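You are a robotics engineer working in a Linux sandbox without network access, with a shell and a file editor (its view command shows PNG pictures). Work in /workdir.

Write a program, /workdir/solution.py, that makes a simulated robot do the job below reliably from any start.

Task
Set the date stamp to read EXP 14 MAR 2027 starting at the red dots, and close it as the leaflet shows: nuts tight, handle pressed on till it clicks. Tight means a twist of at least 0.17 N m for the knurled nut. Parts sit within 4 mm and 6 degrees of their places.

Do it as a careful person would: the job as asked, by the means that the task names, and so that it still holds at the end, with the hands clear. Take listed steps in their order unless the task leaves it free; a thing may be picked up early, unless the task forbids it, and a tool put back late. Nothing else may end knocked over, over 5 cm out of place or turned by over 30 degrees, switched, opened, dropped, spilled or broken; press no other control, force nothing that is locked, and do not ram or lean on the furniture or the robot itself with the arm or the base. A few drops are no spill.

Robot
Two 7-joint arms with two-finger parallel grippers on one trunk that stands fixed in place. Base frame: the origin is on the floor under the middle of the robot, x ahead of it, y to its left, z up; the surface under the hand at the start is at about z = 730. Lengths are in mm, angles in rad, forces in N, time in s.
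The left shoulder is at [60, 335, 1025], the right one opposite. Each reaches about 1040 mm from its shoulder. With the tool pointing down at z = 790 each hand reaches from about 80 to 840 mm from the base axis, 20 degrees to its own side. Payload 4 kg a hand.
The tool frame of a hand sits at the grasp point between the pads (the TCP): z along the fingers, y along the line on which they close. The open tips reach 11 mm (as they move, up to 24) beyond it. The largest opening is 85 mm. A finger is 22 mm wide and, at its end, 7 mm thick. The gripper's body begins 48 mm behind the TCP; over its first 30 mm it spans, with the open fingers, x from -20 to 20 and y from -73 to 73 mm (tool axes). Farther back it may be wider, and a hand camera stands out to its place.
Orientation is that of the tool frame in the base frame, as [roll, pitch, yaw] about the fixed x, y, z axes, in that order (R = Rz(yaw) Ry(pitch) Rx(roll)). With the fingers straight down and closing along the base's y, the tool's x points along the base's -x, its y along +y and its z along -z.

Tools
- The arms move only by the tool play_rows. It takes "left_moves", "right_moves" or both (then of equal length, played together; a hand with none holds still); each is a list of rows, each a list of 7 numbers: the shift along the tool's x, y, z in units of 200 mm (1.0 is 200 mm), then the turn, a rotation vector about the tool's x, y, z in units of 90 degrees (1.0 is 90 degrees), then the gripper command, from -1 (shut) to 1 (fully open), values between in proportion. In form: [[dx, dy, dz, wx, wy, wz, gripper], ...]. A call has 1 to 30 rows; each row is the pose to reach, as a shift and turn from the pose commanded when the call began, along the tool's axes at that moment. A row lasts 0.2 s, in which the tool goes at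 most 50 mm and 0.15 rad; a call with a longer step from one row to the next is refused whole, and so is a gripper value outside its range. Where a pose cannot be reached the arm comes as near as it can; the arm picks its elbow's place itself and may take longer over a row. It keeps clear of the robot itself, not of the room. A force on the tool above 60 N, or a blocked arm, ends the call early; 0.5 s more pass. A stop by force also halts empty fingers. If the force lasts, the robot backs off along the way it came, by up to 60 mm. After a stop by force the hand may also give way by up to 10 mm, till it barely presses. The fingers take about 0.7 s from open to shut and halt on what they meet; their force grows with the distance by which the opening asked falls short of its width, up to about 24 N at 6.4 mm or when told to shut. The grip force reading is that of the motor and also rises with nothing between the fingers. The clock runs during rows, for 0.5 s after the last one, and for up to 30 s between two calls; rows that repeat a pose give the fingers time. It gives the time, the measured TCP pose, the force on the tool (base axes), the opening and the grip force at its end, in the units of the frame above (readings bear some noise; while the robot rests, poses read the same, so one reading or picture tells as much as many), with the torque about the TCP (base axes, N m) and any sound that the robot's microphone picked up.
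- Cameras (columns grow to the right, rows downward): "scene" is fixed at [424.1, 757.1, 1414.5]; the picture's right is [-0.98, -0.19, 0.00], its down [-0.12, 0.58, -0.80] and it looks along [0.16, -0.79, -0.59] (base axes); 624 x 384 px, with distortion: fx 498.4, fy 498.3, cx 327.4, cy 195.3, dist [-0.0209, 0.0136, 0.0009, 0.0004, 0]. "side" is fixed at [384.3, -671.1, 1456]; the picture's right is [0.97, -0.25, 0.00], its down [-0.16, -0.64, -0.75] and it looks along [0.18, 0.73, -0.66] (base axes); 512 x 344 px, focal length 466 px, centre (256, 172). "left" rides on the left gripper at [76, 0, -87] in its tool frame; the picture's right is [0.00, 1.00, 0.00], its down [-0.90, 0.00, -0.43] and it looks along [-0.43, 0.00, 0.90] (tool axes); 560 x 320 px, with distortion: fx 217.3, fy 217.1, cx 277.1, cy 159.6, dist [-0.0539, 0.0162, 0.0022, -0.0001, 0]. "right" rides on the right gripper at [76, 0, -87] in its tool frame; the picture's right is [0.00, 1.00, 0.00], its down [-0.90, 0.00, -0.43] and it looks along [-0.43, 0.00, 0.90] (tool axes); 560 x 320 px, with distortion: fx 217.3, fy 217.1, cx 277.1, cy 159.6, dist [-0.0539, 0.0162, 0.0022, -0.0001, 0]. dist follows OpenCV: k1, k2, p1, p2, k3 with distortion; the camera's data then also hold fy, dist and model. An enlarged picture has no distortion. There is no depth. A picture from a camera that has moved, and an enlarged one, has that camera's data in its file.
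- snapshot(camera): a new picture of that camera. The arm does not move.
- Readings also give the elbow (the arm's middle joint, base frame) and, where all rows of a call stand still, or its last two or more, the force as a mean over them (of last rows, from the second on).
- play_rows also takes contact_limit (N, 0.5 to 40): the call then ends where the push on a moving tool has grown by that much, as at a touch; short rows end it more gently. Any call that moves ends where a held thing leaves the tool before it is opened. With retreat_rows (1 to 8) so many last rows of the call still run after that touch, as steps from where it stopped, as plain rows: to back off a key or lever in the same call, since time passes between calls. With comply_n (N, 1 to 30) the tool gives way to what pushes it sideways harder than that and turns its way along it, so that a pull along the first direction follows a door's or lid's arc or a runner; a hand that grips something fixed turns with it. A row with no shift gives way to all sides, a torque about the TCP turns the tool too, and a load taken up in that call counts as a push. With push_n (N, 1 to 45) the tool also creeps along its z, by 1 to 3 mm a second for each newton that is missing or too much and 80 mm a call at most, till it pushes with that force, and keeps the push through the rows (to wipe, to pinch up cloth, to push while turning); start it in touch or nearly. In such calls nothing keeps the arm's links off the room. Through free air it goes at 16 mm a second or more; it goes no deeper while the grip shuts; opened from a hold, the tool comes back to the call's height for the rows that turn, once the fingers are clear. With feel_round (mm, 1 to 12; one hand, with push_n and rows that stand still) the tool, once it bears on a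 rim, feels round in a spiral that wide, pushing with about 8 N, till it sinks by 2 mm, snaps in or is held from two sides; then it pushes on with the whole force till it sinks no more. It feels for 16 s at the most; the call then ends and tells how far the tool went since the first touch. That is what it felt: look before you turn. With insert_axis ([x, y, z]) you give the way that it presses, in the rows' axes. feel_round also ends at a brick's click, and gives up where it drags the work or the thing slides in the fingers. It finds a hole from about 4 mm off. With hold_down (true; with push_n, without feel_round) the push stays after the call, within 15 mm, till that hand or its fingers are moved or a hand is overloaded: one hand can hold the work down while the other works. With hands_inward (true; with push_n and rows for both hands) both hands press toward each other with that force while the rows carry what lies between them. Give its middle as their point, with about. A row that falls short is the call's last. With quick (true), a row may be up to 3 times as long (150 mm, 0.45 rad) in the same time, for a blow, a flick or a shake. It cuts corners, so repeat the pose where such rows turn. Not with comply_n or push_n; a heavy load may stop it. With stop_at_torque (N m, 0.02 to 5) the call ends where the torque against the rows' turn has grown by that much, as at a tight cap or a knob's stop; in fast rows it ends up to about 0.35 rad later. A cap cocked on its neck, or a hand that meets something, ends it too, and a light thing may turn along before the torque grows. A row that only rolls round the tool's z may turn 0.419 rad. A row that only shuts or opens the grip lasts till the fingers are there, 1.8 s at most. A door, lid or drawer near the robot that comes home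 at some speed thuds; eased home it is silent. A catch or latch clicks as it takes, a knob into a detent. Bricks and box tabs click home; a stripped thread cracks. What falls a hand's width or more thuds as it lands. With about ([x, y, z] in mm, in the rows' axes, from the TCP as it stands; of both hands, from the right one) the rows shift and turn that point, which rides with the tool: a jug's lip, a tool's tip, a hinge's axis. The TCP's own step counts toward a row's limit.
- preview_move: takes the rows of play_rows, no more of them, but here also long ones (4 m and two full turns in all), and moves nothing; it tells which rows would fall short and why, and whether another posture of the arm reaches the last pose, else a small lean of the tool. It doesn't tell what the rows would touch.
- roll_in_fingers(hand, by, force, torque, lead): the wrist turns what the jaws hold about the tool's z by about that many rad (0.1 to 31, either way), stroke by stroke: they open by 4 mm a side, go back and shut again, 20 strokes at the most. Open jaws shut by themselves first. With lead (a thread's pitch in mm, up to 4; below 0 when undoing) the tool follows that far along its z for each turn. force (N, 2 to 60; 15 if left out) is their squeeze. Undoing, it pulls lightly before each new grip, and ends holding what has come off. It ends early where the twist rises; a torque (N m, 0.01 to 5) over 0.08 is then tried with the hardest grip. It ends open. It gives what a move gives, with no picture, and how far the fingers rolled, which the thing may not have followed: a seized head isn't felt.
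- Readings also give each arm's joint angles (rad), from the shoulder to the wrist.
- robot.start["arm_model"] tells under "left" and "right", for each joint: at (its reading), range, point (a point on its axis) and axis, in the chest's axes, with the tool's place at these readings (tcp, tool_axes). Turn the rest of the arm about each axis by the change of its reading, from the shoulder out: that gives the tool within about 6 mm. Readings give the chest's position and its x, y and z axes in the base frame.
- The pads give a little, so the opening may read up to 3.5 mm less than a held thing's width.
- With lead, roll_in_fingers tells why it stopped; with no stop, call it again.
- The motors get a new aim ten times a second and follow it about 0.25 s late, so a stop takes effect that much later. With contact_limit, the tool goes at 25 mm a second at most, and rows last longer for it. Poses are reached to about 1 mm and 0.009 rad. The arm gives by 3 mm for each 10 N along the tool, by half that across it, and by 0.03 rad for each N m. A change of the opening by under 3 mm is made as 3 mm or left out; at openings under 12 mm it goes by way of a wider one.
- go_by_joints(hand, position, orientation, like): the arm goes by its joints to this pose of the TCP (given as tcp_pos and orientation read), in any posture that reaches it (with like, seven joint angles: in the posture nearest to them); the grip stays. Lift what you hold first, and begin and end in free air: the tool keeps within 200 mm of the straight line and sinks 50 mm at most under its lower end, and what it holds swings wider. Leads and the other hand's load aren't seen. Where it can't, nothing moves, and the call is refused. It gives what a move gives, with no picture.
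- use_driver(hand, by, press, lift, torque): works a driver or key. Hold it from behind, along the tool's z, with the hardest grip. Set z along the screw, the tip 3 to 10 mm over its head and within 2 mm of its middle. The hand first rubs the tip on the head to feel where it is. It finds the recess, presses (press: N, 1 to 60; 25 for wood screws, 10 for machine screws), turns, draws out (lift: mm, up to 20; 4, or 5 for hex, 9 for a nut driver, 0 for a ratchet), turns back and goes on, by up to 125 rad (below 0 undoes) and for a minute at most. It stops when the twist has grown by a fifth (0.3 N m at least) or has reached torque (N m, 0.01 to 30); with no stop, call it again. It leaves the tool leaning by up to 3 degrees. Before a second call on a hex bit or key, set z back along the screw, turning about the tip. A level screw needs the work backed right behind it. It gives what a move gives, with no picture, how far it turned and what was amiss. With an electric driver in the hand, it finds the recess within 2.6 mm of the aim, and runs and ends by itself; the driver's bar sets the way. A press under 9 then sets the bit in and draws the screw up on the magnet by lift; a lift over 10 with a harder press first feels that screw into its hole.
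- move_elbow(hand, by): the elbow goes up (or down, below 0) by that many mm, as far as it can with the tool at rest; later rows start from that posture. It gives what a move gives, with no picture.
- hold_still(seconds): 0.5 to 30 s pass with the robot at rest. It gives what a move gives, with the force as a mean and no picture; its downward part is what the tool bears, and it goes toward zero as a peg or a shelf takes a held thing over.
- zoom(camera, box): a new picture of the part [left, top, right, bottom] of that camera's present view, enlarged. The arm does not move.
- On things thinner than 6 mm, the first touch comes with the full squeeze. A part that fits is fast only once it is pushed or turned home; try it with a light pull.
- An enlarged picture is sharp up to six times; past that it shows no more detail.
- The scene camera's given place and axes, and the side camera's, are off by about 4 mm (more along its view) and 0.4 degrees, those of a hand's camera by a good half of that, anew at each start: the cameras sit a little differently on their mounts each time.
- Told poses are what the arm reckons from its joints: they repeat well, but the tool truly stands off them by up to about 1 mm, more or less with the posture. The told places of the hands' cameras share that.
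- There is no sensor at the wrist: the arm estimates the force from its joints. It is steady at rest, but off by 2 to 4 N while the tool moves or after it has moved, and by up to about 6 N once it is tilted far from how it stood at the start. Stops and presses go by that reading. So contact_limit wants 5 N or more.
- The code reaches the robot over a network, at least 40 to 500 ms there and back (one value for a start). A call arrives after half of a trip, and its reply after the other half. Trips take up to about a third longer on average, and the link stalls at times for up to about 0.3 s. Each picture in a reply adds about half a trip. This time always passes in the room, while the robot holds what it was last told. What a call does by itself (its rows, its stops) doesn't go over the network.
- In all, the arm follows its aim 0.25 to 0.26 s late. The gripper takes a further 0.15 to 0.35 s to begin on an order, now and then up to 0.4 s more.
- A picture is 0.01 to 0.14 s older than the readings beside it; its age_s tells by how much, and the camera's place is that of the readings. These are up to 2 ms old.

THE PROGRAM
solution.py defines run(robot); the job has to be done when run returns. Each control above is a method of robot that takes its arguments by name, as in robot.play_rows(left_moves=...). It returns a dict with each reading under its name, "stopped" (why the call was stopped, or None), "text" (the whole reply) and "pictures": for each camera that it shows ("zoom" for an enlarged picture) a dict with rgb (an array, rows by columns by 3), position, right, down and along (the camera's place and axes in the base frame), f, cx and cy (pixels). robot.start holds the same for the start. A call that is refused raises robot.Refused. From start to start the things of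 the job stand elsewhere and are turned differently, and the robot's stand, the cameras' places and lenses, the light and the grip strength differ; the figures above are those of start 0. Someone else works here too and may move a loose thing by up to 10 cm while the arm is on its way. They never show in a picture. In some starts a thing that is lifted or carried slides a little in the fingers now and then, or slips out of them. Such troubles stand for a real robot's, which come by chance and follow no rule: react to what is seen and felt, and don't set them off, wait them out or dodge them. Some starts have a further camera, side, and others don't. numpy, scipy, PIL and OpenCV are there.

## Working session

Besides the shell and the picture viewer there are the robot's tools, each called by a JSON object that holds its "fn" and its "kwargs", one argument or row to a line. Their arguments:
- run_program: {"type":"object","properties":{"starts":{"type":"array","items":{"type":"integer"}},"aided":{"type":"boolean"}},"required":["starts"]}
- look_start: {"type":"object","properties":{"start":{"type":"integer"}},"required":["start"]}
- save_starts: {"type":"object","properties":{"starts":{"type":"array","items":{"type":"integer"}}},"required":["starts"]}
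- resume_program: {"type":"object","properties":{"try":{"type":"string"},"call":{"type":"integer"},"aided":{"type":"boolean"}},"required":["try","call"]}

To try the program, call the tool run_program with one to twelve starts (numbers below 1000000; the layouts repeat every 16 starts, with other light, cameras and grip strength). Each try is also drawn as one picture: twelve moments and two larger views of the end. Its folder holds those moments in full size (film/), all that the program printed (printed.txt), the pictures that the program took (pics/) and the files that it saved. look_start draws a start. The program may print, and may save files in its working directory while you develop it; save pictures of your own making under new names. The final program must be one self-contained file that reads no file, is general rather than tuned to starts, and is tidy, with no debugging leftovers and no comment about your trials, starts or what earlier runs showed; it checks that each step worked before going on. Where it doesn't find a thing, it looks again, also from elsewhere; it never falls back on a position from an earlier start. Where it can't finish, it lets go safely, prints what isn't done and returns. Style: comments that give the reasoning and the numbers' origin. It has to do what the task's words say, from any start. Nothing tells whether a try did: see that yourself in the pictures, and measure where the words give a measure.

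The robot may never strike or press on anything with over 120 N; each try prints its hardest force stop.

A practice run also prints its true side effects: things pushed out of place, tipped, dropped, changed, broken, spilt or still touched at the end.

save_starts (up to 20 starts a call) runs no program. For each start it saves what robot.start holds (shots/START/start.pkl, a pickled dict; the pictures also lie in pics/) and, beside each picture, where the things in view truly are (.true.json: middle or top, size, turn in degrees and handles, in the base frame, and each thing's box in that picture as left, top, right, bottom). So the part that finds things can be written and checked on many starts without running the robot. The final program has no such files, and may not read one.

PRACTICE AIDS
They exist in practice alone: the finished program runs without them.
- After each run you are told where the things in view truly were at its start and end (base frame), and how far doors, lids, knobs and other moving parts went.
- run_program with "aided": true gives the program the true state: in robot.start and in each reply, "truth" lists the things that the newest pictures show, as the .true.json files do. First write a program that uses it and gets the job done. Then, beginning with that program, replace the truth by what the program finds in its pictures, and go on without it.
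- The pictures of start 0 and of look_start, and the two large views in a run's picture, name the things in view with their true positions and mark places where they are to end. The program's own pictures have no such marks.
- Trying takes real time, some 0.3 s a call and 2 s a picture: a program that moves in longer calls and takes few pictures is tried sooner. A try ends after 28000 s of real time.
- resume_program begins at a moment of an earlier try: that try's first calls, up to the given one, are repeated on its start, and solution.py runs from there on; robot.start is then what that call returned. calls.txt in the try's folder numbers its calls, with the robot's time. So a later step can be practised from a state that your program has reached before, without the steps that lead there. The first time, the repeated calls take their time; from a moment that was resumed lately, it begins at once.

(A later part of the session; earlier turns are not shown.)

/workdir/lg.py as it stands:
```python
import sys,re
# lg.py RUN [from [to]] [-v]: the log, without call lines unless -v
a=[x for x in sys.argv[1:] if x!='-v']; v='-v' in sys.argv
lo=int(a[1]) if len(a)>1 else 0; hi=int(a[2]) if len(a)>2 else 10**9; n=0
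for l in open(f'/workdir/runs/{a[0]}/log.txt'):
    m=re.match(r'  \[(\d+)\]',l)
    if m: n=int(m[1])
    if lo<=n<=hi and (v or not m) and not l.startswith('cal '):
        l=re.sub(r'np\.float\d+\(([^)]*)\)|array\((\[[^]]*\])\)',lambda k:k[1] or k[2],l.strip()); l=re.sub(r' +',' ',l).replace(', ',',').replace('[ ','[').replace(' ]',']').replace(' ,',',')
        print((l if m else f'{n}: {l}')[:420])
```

```bash
cd /workdir; python3 lg.py 033_start81 | grep -A16 "pick plate" | grep -v stock | cut -c1-150 | head -22;  python3 lg.py 025_start53 | grep -A6 "pick plate" | cut -c1-150 | head -8; python3 lg.py 033_start84 | grep -B4 -A3 "held None\|has moved" | cut -c1-150; python3 lg.py 033_start81 | grep -B4 -A3 "has moved" | cut -c1-150
```

```text
341: pick plate left [791. 75.3 748.1] [787.4 75.2 781.8] [0. 10.] 24.0 [0. 3.6 33.7] 1.0
344: seen ([-0.06,-0.22,0.],-0.07,0.7)
347: seen ([0.4,-0.72,0.],-0.03,0.69)
352: held None
352: MISSED the plate has slid in the fingers
352: put [595.3 195.2 748.1] [-45. 10.]
354: held ([0.27,2.52,0.01],[-0.,-0.01,-1.16],0.47)
360: pick plate left [596.9 197.5 748.1] [596.9 197.5 782.1] [-45. 0.] 24.0 [-0. -0. 34.] 1.0
362: seen ([0.03,-1.45,0.],-0.03,0.81)
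365: seen ([-0.49,-0.74,0.],-0.01,0.73)
371: held ([-0.27,1.66,-0.],[-0.,0.,-0.34],0.68)
372: local [0.53 -0.18 0.] 0.91
377: seat [-0.22 0.84 10.5] [0. 0. 0.]
380: seat [0.33 0.36 10.5] [-0.4 0.8 0.]
383: seat [-0.47 0.42 10.6] [0.4 -0.8 0.]
386: seat [0.68 0.74 10.3] [-0.9 0. 0.]
389: seat [0.33 -0.18 10.3] [-0.5 -0.8 0.]
392: seat [-0.47 0.06 10.2] [0.5 0.8 0.]
395: seat [-0.02 0.33 -0.1] [0.9 0. 0.]
397: == done 10 at call 397
399: collar -0.003
399: pick nut left [746.2 245.8 749.6] [746.2 245.8 770.6] [-9. 0.] 40.0 [-0. 0. 21.] 0.9
321: pick plate right [789.8 -26.2 748.3] [781.8 -26.2 783.4] [0. 20.] 24.0 [0. 8. 35.1] 0.9
324: seen ([0.01,0.13,0.],-0.2,0.74)
327: seen ([-0.01,-0.56,0.],0.04,0.65)
332: held None
332: MISSED the plate has slid in the fingers
332: put [594.7 94.4 748.3] [-45. 20.]
334: held ([-0.66,0.11,-0.],[0.,-0.,0.04],0.5)
--
236: pick 2 left [763. 47.8 759.4] [764.2 47.3 786.] [-23. 10.] 30.0 [0. 1.3 26.6] 0.89
238: seen ([0.3,-0.19,0.],-0.02,0.99)
241: seen ([0.44,-0.12,0.],-0.08,0.99)
245: put [454.1 -114.5 759.4] [90. 10.]
247: held None
253: stock 5[539,-86,759]/0:1.00 2[454,-115,759]/0:0.99
253: pick 2 left [453.8 -114.9 759.4] [459.3 -114.9 788.4] [180. 0.] 38.0 [5.5 0. 29.] 0.58
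256: seen ([-0.87,0.17,0.],0.0,0.99)
--
327: stock wedge[454,-116,757]/0:0.98
327: faces [1.0,0.31,1.0,0.31,0.29,0.56,0.28,0.56,0.67,0.22,0.68,0.32,0.73,0.27,0.73,0.27]
327: pick wedge left [453.6 -116. 756.9] [448.1 -115.9 783.4] [-1. 0.] 38.0 [5.5 0. 26.5] 0.57
331: seen None
331: MISSED the wedge has moved
337: stock 5[540,-86,759]/0:0.97 wedge[516,-44,757]/0:0.43
339: stock 5[540,-85,759]/0:1.00 wedge[517,-43,757]/0:0.98
339: faces [1.0,0.53,1.0,0.53,0.33,0.44,0.32,0.55,0.76,0.13,0.68,0.28,0.65,0.37,0.65,0.37]
302: flat [511.6 125.4 757.1]
302: pick wedge left [511.6 125.4 757.1] [509. 130.3 783.6] [-62. 0.] 38.0 [5.5 0. 26.5] 0.57
305: seen ([0.88,-1.22,0.],-0.36,0.81)
308: seen None
308: MISSED the wedge has moved
317: stock 5[566,111,760]/0:0.99 MAY[556,-89,760]/0:0.98 wedge[525,60,757]/0:0.87 nut[708,316,750]/0:0.90
319: stock 5[566,110,760]/0:1.00 wedge[525,58,757]/0:0.97
319: faces [0.93,0.62,0.93,0.62,0.33,0.15,0.45,0.15,0.67,0.41,0.66,0.5,0.65,0.3,0.65,0.32]
```

```bash
cd /workdir && wc -l src/*.py solution.py && ls && ls runs 2>/dev/null | tail -5
```

```text
    10 src/00_head.py
   132 src/10_geometry.py
    64 src/15_labels.py
   208 src/20_parts.py
   253 src/30_arm.py
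   141 src/40_picture.py
   118 src/45_fitting.py
   212 src/50_finding.py
    94 src/60_grasps.py
   184 src/70_bench.py
   341 src/80_handling.py
   295 src/90_job.py
  2052 solution.py
  4104 total
__pycache__
all22.sh
base0.py
build.py
cal4.pkl
cal7.pkl
dbg.py
ds.py
e1.py
e10.py
e11.py
e12.py
e13.py
e14.py
e15.py
e2.py
e3.py
e4.py
e5.py
e6.py
e7.py
e8.py
e9.py
e_tmp.py
ed.py
exp1.py
exp2.py
exp3.py
expc.py
expd.py
exph.py
exph2.py
exph3.py
expn.py
expn2.py
expr.py
expw.py
fake.py
g1.py
g2.py
g3.py
geo.py
labels.pkl
lg.py
lib.py
log.txt
mksheet.py
mont.py
old_grasps.py
pairs.pkl
pics
resume.txt
runs
shots
solution.py
src
src_020
src_025
src_033
start0
t1.py
t10.py
t11.py
t12.py
t13.py
t14.py
t15.py
t16.py
t17.py
t18.py
t19.py
t2.py
t20.py
t21.py
t22.py
t23.py
t24.py
t25.py
t26.py
t27.py
t28.py
t29.py
t3.py
t30.py
t31.py
t32.py
t33.py
t4.py
t5.py
t6.py
t7.py
t8.py
t9.py
v
033_start88
033_start89
033_start90
033_start91
034_start91
```

```bash
cd /workdir && cat src/00_head.py src/10_geometry.py src/15_labels.py src/20_parts.py
```

```text
"""Sets the date stamp to EXP 14 MAR 2027 and closes it as its leaflet shows."""
import re
from contextlib import suppress
from functools import cached_property, lru_cache, partial
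from itertools import chain, islice, product

import cv2
import numpy as np
from scipy.optimize import least_squares
from scipy.spatial.transform import Rotation

X, Y, Z = np.eye(3)
rad = np.radians


class Trouble(Exception):
    """A step did not work; the message says which."""


class Missed(Trouble):
    """A part is not where it should be, on the board, in the fingers or in the stamp. The step can be tried again."""


class Blocked(Missed):
    """There is no clear way to where the hand should go."""


# ---------------------------------------------------------------- poses (4 x 4 matrices, mm)

def turn(axis, angle):
    """The pose turned by angle about a unit axis through the origin."""
    x, y, z = axis
    k = np.array([[0, -z, y], [z, 0, -x], [-y, x, 0]])
    return pose(np.eye(3) + np.sin(angle) * k + (1 - np.cos(angle)) * k @ k)


def pose(axes=None, origin=(0, 0, 0)):
    t = np.eye(4)
    if axes is not None:
        t[:3, :3] = axes
    t[:3, 3] = origin
    return t


def shift(x=0, y=0, z=0):
    return pose(None, (x, y, z))


def nudge(six):
    """The pose of a shift and a rotation vector."""
    return pose(cv2.Rodrigues(np.array(six[3:], float))[0], six[:3])


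def six(t):
    return np.r_[t[:3, 3], Rotation.from_matrix(t[:3, :3]).as_rotvec()]


def inv(t):
    return pose(t[:3, :3].T, -t[:3, :3].T @ t[:3, 3])


def carry(t, points):
    return np.asarray(points, float) @ t[:3, :3].T + t[:3, 3]


def at(t):
    return t[:3, 3]


def heading(t):
    return np.arctan2(t[1, 0], t[0, 0])


def lean(t):
    """Angle between a pose's z and the vertical."""
    return np.arccos(np.clip(t[2, 2], -1, 1))


def on_end(t):
    """Whether a pose's z points about straight up or down."""
    return abs(t[2, 2]) > 0.95


def raised(t, by):
    return shift(z=by) @ t


def level(t, z=None):
    """The upright pose nearest to t, at height z if given."""
    return shift(t[0, 3], t[1, 3], t[2, 3] if z is None else z) @ turn(Z, heading(t))


def gap(a, b):
    return np.linalg.norm(at(a) - at(b))


def wrap(angle):
    return (angle + np.pi) % (2 * np.pi) - np.pi


def unit(v):
    return v / np.linalg.norm(v, axis=-1, keepdims=True)


def aimed(yaw, tilt):
    """Tool axes from degrees. Yaw 0, tilt 0: fingers down, closing along y, camera towards -x.
    Tilt turns about the closing line; above 0 it lifts the camera over the fingertips."""
    return turn(Z, rad(yaw)) @ turn(Y, np.pi + rad(tilt))


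def shell(low, high, step):
    """Points on the faces of a box, at most step apart."""
    ticks = [np.linspace(a, b, int(np.ceil((b - a) / step)) + 1) for a, b in zip(low, high)]
    points = np.stack(np.meshgrid(*ticks), -1).reshape(-1, 3)
    return points[(np.isclose(points, low) | np.isclose(points, high)).any(1)]


class Box:
    """An obstacle: the corners low and high in the axes of a pose, grown by a margin."""

    def __init__(self, t, low, high, margin=0.0):
        self.pose = t @ shift(*np.add(low, high) / 2)
        self.half = np.subtract(high, low) / 2 + margin

    def distance(self, points):
        out = np.abs((points - at(self.pose)) @ self.pose[:3, :3]) - self.half
        return np.linalg.norm(np.maximum(out, 0), axis=-1) + np.minimum(out.max(-1), 0)


def clearance(some_balls, boxes):
    """Least distance between balls (rows of x, y, z, radius) and boxes."""
    return min((box.distance(some_balls[:, :3]) - some_balls[:, 3]).min() for box in boxes)


def balls(points, radius):
    return np.c_[points, np.full(len(points), float(radius))]


def moved(t, some_balls):
    return np.c_[carry(t, some_balls[:, :3]), some_balls[:, 3]]




# ---------------------------------------------------------------- the labels on the type blocks
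# Each label as the hand camera sees it from above, one character per cell, with its wooden rim.

LABEL_CELL = 0.989                    # mm
SHADES = "@#%*+=-:. "
FIGURES = """
*============*|+============+|+============+|+-----------=+|+============+|+=--=========+|+============+
=............+|=.          .=|=.          .=|-.         ..=|=........   .=|-            =|=.   ........=
=.    ..    .+|=            =|=            =|-           .=|=.           =|-            =|=           .=
=.  :=**=:  .+|=    :=+-   .=|=   :=++=:   =|-   :=++=:  .=|=.    .-==:  =|=  -======-  =|= :=====++=:.=
=. :%@@@@%: .+|=  .=%@@*   .+|=  -%@@@@%-  =|-  =#@@@@%- .=|=.    -#@@-  =|= .%@@@@@@*  =|=.=@@@@@@@@=.=
=..*@#=+#@+..+|=..+##@@*   .+|= .%@#++#@%..=|- :#@%=+#@%..=|=.   .%@@@-  =|= .#@*====-  =|= :+****%@@-.=
=.:#@= .+@#:.+|+..%*-%@*   .+|= -##-  +@#:.=|- -%%:  +@#:.=|=.  .+@%@@-  =|= .#@=       =|=     ..*@*..=
=.-@#-  -@#-.+|+..:..%@*   .+|= .::.  =@#:.=|-  ..   +@#:.=|=.  -#%=#@-  =|= :#@=:::.  .=|=      =@#- .=
=.=@#:  -@@-.+|+.   .%@*   .+|=      :%@%..=|=    .:=##+..=|=. .%#-:#@-  =|=.:#@%###*: .=|=     :%@+. .=
=.=@#:  -@@=.+|+.   .%@*.  .+|=     :*@#-  =|=    =#@#+. .=|=..+@+.:#@-  =|=.-@@@%#@@%:.=|=    .+@#:  .=
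=.=@#:  -@@=.=|+.   .%@*.  .+|=    :%@#=.  =|=    -*%##=..=|=.:#%: :#@-  =|=.:**=::+@@=.=|=    :#@+   .=
=.=@#:  -@@-.=|+.   .%@*.  .+|=   -%@%-    =|=     ..+@#-.=|=.*@*--=@@+:.=|+.......:#@+.=|=    +@#:   .=
= -#@-  =@#:.=|+.   .%@*   .+|=. -#@%:     =|= :--   :#@=.=|=:%@@@@@@@@%:=|+..::...:#@+.=|=   .%@*.   .=
= .%@+..*@%..=|=    .%@*.  .+|=..%@%:....  =|=.+##- .=@@=.=|=.+****%@@%+.=|+.=##-..=@@=.=|=   :#@=    .=
=  +@#**@@= .=|= .+**#@#**-.=|=.=@@#*****-.=|= -#@#**#@#:.=|=      :#@-  =|+.-#@#**#@%:.=|=   =@@-    .=
=  .*#@@#+. .=|= .#@@@@@@@+.=|=.+@@@@@@@#=.=|=  =#@@@@#=..=|=      :##-  =|+..=#@@@@%-..=|=   =@#:    .=
=   .:==:.  .=|=  --------:.=|=.:========: =|=   :=++=:...+|=      .--.  =|+. .:-==-.. .=|=   :--.    .=
=            =|=  ..........=|=. ........  =|=  ..........+|=        .   =|+............=|=    ...... .=
=            =|=.+%%%%%%%%+.=|=.+********+.=|=.+********+:+|=.+********+.=|+:+********+.=|=.+********+.=
=            =|=.+********+.=|=.+********+.=|=.+%%%%%%%%*:+|=.+********+.=|+:*%%%%%%%%+.=|=.+***%%%%%+.=
=.          .=|=............=|=............=|=..::::::::::+|=. ..........=|+............+|=............=
+============+|+============+|+============+|+============*|+============+|*++++++++====*|+============+
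"""
WORDS = """
*===========+==============*|*========+++++++++++++++==+*|+--------==================+
=.    .............       .=|=.    .....................+|-.                        .=
=.                         =|=                         .+|-                         .=
=.                         =|=                         .+|-                         .=
=.                         =|=                         .+|-                         .=
=. ..........  .. .....    =|=                         .+|-                  .  .....=
=. =%%%%%=:*=..+*:=%%%%+.  =|=  -=:  -=:  :=:  :=++=-. .+|-  -+-  :+=   =+: -+:..+=..=
=. +#=---:.+%-=#=.+#=-+#+  =|=  *@+ .%#- .*#*. -#*+*#= .+|-  +@%. +@%. :%#+.:%+.=#=..=
=. +#-...  :%%%*..+#: .%*..=|=  *#%.-##- :%*%: -#-..%*..+|=  +#%:.%%%. =%+%:.=#=%*...=
=. +@%***:  =@#- .+#=-=#+ .=|=  **%-+*#- =%:%=.-#+=+#= .+|=  +%*=-%*%..**:%=.:*##-...=
=. +@+===. .+##+..+@#%%*: .=|=  ***+%=%-.%%+%%.-@%*#*. .+|=  +%=*+*+%.:#*=#*..-@+....=
=. +#:.....-#=+#-.+#-::.  .=|=  *+-#%-%--#***#--#-.*%: .=|=  +*:%#-+%.=#%*%#-.-#=....=
=. +@*+++=:%*.:%*.+#:     .=|=  ++:%+:%-+%..:%+-#- :%+..=|=  +*.*%:+*:**..:#+.-#=....=
=. -*****+-*: .-*:=+.     .=|=  :: :..-.::   ::.-.  :-  =|=  -= -= -=.+-  .==.:+-....=
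=.  .........  .....      .=|=                          =|-               ...........=
=.                        .=|=                          =|-              ............=
=.                        .=|=                          =|-             .............=
=. ...................... .=|=   ....................   =|-     .............:::::...=
=. -%%%%%%%%%%%%%%%%%%%%- .=|-  -*%%%%%%%%%%%%%%%%%%%-  =|-  -*%%%%%%%%%%%%%%%%%%%=..=
=. -********************- .=|-  -********************-  =|-  :********************=..=
=..........................=|-   .....................  -|=.  .........::::::::::::.:=
+==========================+|+=-======================--+|+===========+++++++++++++++*
"""


def cut_sheet(names, sheet):
    rows = [row.split("|") for row in sheet.strip("\n").split("\n")]
    return {name: np.array([[SHADES.index(c) for c in row[k]] for row in rows], np.float32)
            for k, name in enumerate(names)}


LABELS = {**cut_sheet("0123457", FIGURES), **cut_sheet(("EXP", "MAR", "MAY"), WORDS)}


# ---------------------------------------------------------------- shapes
# Edges are rows of place and direction. A skin is rows of place, outward normal times area, and colour.

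MAT, WOOD, BRASS, RED, DARK, BLACK, GREY, GLASS = range(8)


def straight(a, b, count):
    a, b = np.array(a, float), np.array(b, float)
    return np.c_[a + np.outer(np.arange(count) + 0.5, b - a) / count, np.tile(unit(b - a), (count, 1))]


def circle(middle, radius, count):
    angle = np.arange(count) * 2 * np.pi / count
    out = np.c_[np.cos(angle), np.sin(angle), 0 * angle]
    return np.c_[middle + radius * out, np.cross(Z, out)]


def polygon(corners, step):
    corners = np.array(corners, float)
    return np.vstack([straight(a + unit(b - a), b - unit(b - a), int(np.linalg.norm(b - a) / step))
                      for a, b in zip(corners, np.roll(corners, -1, 0))])


def rectangle(x, y, z, step):
    return polygon([(-x, -y, z), (x, -y, z), (x, y, z), (-x, y, z)], step)


def cells(low, high, step):
    """The middles of the cells that a box, a face or a line is cut into."""
    counts = np.maximum(1, np.rint(np.subtract(high, low) / step)).astype(int)
    ticks = [a + (b - a) * (np.arange(n) + 0.5) / n for a, b, n in zip(low, high, counts)]
    return np.stack(np.meshgrid(*ticks), -1).reshape(-1, 3)


def face(low, high, normal, colour, step=2.0):
    points, size = cells(low, high, step), np.subtract(high, low)
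    return np.c_[points, np.tile([*normal * size[size > 0].prod() / len(points), colour], (len(points), 1))]


def box_skin(x, y, bottom, top, colour, lid=None, base=None, step=2.0):
    ends = [(z, way, shade) for z, way, shade in ((top, Z, lid), (bottom, -Z, base)) if shade is not None]
    return np.vstack([*(face((s * x, -y, bottom), (s * x, y, top), s * X, colour, step) for s in (-1, 1)),
                      *(face((-x, s * y, bottom), (x, s * y, top), s * Y, colour, step) for s in (-1, 1)),
                      *(face((-x, -y, z), (x, y, z), way, shade, step) for z, way, shade in ends)])


def round_skin(outline, colour, step=2.0):
    """The skin of a turned part, from its (radius, height) outline, bottom to top."""
    rings = []
    for (r0, z0), (r1, z1) in zip(outline, outline[1:]):
        middles = straight((r0, 0, z0), (r1, 0, z1), max(1, round(np.hypot(r1 - r0, z1 - z0) / step)))
        for radius, _, z in middles[:, :3]:
            out = circle(0, 1, max(4, round(2 * np.pi * radius / step)))[:, :3]
            normal = (out * (z1 - z0) - Z * (r1 - r0)) * 2 * np.pi * radius / (len(out) * len(middles))
            rings.append(np.c_[radius * out + z * Z, normal, np.full(len(out), colour)])
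    return np.vstack(rings)


# ---------------------------------------------------------------- the stamp's parts
# All sizes are measured in calibrated pictures. The frame's axes: origin in the middle of its top,
# x from the red dots to the far end, y towards the leaflet (up, as the text reads), z up.

BOARD, TABLE = -18.0, -30.0           # heights of the green board and of the table
BOARD_SIZE = ((-305, -200), (305, 350))
LEAFLET_FOOT = 146.0
WALL = 510.0                          # behind the table
SEARCHED = ((-375, -250), (375, 300))  # loose things lie on the board or just beside it
SLOT_END = 77.8
TYPE_TOP = 16.5                       # of seated blocks and the wedge; the plate lies on it
STUDS, STUD_TOP = (-94.0, 94.0), 41.5
FRAME_EDGES = np.vstack([
    rectangle(106.45, 19.12, 0, 4), rectangle(78.2, 12.14, 0, 4),
    *(straight((-76, y, -12), (76, y, -12), 24) for y in (-8.56, 8.56)),       # the ledges in the slot
    *(circle((-94.1, y, 0), 5.95, 20) for y in (-12, 12)),                     # the red dots
    *(circle((x, 0, STUD_TOP), 1.96, 12) for x in STUDS)])
FRAME_SKIN = np.vstack([
    *(face((-98, y - 4, 0), (-90, y + 4, 0), 8 * Z, RED) for y in (-12, 12)),    # the small dots count eightfold
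    *(face((-78, y - 3, 0), (106, y + 3, 0), Z, GREY, 4) for y in (-15.5, 15.5)),
    face((79, -12, 0), (106, 12, 0), Z, GREY, 4),
    *(face((-70, y - 3, BOARD), (70, y + 3, BOARD), Z, MAT, 6) for y in (-40, 40))])


class Kind:
    """A kind of loose part. Its axes have their origin in its middle, z up as it is fitted.
    solids: the corners of boxes round it. tilts: the ways it can lie. spins: the turns about z that
    leave it the same. sides: where the pads can take it, as the turn that brings y onto the closing
    line, the width between the pads and the corners of the face or line that they touch. It is fitted
    by the first of them, with the tool leaning by slant degrees at most. tops: for the first of the
    ways to lie, the edges that show from above."""

    def __init__(self, name, solids, skin, tilts, sides, spins=(0,), slant=20, tops=(), label=None):
        self.name, self.solids, self.skin, self.sides, self.slant = name, solids, skin, sides, slant
        self.tops, self.label, self.half = tops, label, np.abs(skin[:, :3]).max(0)
        self.spins, self.round = np.array([turn(Z, rad(angle)) for angle in spins]), len(spins) > 2
        self.rests = [self.resting(turn(axis, rad(angle))) for axis, angle in tilts]
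        self.upright = self.resting(np.eye(4))
        self.balls = balls(np.vstack([shell(*solid, 8) for solid in solids]), 1)
        if label is not None:
            rows, columns = np.indices(label.shape).reshape(2, -1)
            cell = np.c_[columns + 0.5 - self.half[0], self.half[1] - 0.5 - rows] * LABEL_CELL
            self.label_points = np.insert(cell, 2, self.half[2], axis=1)

    def resting(self, t):
        """The pose t, raised so that the part just touches the height 0."""
        return raised(t, -carry(t, self.skin[:, :3])[:, 2].min())

    def matt(self, t):
        """The skin that shows its own colour at the pose t: brass mirrors the mat in all faces but the top."""
        return self.skin[(self.skin[:, 6] != BRASS) | (unit(self.skin[:, 3:6]) @ t[2, :3] > 0.5)]

    def edges(self, t):
        """The edges that show from above at the pose t, or None if they are not known."""
        return next((top for rest, top in zip(self.rests, self.tops) if rest[2, :3] @ t[2, :3] > 0.82), None)

    def settled(self, t):
        """The way of lying that is nearest to the pose t."""
        return max(self.rests + [self.upright], key=lambda rest: rest[2, :3] @ t[2, :3])


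def block(name, width, tilts, label=None):
    """A wooden block on a red rubber foot."""
    x = width / 2
    skin = np.vstack([box_skin(x, 11, -11.5, 16.5, WOOD, lid=GREY), box_skin(x - 1, 7.5, -16.5, -11.5, RED, base=RED)])
    return Kind(name, [((-x, -11, -16.5), (x, 11, 16.5))], skin, tilts, label=label,
                sides=[(ALONG_Y, 22, (-x, 0, -11.5), (x, 0, 16.5)), (ALONG_X, width, (-11, 0, -11.5), (11, 0, 16.5)),
                       (ALONG_Z, 33, (1 - x, 0, -7.5), (x - 1, 0, 7.5))])


UPRIGHT, ON_A_SIDE, ON_ITS_HEAD = [(Y, 0)], [(Y, 90), (X, 90)], [(Y, 180)]
ALONG_X, ALONG_Y, ALONG_Z = turn(Z, np.pi / 2), np.eye(4), turn(X, np.pi / 2)
END_TO_END = (ALONG_Z, inv(ALONG_Z))  # the only hold on a round part that lies crosswise far out
ANY_TURN = range(0, 360, 15)
BLOCKS = {name: block(name, label.shape[1], UPRIGHT, label) for name, label in LABELS.items()}
# a block whose label does not face up is known by its width alone till it is stood up
TIPPED = [block("tipped block", width, ON_A_SIDE + ON_ITS_HEAD) for width in (14, 28)]
WEDGE_FLANK = [(6.8, 13.7), (6.8, -4.3), (4.8, -13.7)]          # x and z; it tapers towards its foot
WEDGE = Kind("wedge", [((-7, -11, -14), (7, 11, 14))],
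             np.vstack([box_skin(7, 11, -8, 14, BRASS, lid=BRASS), box_skin(5, 11, -14, -8, BRASS, base=BRASS)]),
             UPRIGHT + ON_A_SIDE + ON_ITS_HEAD,
             [(ALONG_Y, 22, (-7, 0, -14), (7, 0, 14)), (ALONG_X, 14, (-11, 0, -8), (11, 0, 14))],
             spins=(0, 180),
             tops=[rectangle(6.7, 10.72, 14, 1),
                   polygon([(-x, side * 10.7, z) for side in (-1, 1) for x, z in WEDGE_FLANK[::side]], 1),
                   polygon([(side * x, 10.9, z) for side in (-1, 1) for x, z in WEDGE_FLANK[::side]], 1),
                   rectangle(4.8, 10.72, -14, 1)])
COLLAR = 7.5                          # the radius of the collar under a nut
NUT = Kind("nut", [((-12, -12, -6.5), (12, 12, 6.5))],
           round_skin([(4, -6.5), (COLLAR, -6.5), (COLLAR, -3.7), (12, -3.7), (12, 6.5), (4, 6.5)], BLACK),
           UPRIGHT + [(Y, 90)] + ON_ITS_HEAD,
           [(ALONG_Y, 24, (0, 0, -6.5), (0, 0, 6.5)), *((closing, 13, (-7, 0, -7), (7, 0, 7)) for closing in END_TO_END)],
           spins=ANY_TURN, slant=4,
           tops=[np.vstack([circle((0, 0, 6.5), 11.6, 48), circle((0, 0, 6.5), 3.7, 32)])])
HANDLE = Kind("handle", [((-12, -12, -34.5), (12, 12, 4)), ((-18, -18, 4), (18, 18, 34.5))],
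              round_skin([(5, -34.5), (12, -34.5), (12, -16.5), (10.8, -16.5), (9, -7.5), (10.8, 1.5), (17, 11.5),
                          (18, 21.5), (14, 30), (6.5, 34), (0, 34.5)], RED, 2.5),
              UPRIGHT + [(Y, 84)],
              # It is fitted by its straight foot, since the knob pivots between the pads at each touch.
              [(ALONG_Y, 24, (0, 0, -34.5), (0, 0, -16.5)), (ALONG_Y, 36, (0, 0, 14), (0, 0, 26)),
               *((closing, 69, (-5, 0, -5), (5, 0, 5)) for closing in END_TO_END)],
              spins=ANY_TURN, slant=55)
PIN_TOP = 21.0                        # in the plate's axes
# The pin is the only hold on the plate that lets the hand lean towards the robot.
PLATE = Kind("plate", [((-107, -14, -5), (107, 14, 5)), ((-4, -4, 5), (4, 4, PIN_TOP))],
             np.vstack([box_skin(107, 14, -5, 5, GLASS, lid=GLASS, base=GLASS, step=3),
                        round_skin([(4, 5), (4, PIN_TOP)], GLASS)]), UPRIGHT + [(X, 90)],
             [(ALONG_X, 8, (0, 0, 5), (0, 0, PIN_TOP))], spins=(0, 180), slant=30,
             tops=[np.vstack([rectangle(106.7, 13.85, 4.7, 3), circle((0, 0, PIN_TOP - 0.3), 3.75, 20),
                              *(circle((x, 0, 4.7), 3.7, 20) for x in STUDS)]),
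                   np.vstack([polygon([(x, 13.8, z) for x, z in ((-106.7, -4.7), (106.7, -4.7), (106.7, 4.7), (-106.7, 4.7))], 3),
                              *(straight((x, 0, 8), (x, 0, PIN_TOP - 1), 15) for x in (-3.9, 3.9))])])


class Thing:
    """A part where it was last seen, and how well it matched the pictures."""

    def __init__(self, kind, t, match=1.0):
        self.kind, self.pose, self.match = kind, t, match

    def boxes(self, margin=0.0):
        return [Box(self.pose, *solid, margin) for solid in self.kind.solids]


def stamp_frame(frame, margin=0.0):
    """The frame, its studs and the two ends of its cradle."""
    return [Box(frame, (-107, -19.5, BOARD), (107, 19.5, 0), margin),
            *(Box(frame, (x - 3, -3, 0), (x + 3, 3, STUD_TOP), margin) for x in STUDS),
            *(Box(frame, (x - 17, -32, BOARD), (x + 17, 32, -8), margin) for x in (-101, 101))]


def leaflet(frame, margin=0.0):
    """Its stand is on the board behind the frame; it leans back by 30 degrees."""
    return Box(frame @ shift(0, LEAFLET_FOOT, BOARD) @ turn(X, rad(-30)), (-212, 0, 0), (212, 40, 308), margin)


def on_board(frame, points, margin=0.0):
    place = carry(inv(frame), points)[..., :2]
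    return ((BOARD_SIZE[0] < place - margin) & (place + margin < BOARD_SIZE[1])).all(-1)


def on_frame(frame, point, margin=0.0):
    return (np.abs(carry(inv(frame), point)[:2]) - margin < (107, 19.5)).all()


def floor(frame, point):
    """The height of what a thing at this point stands on."""
    return frame[2, 3] + (BOARD if on_board(frame, point) else TABLE)
```

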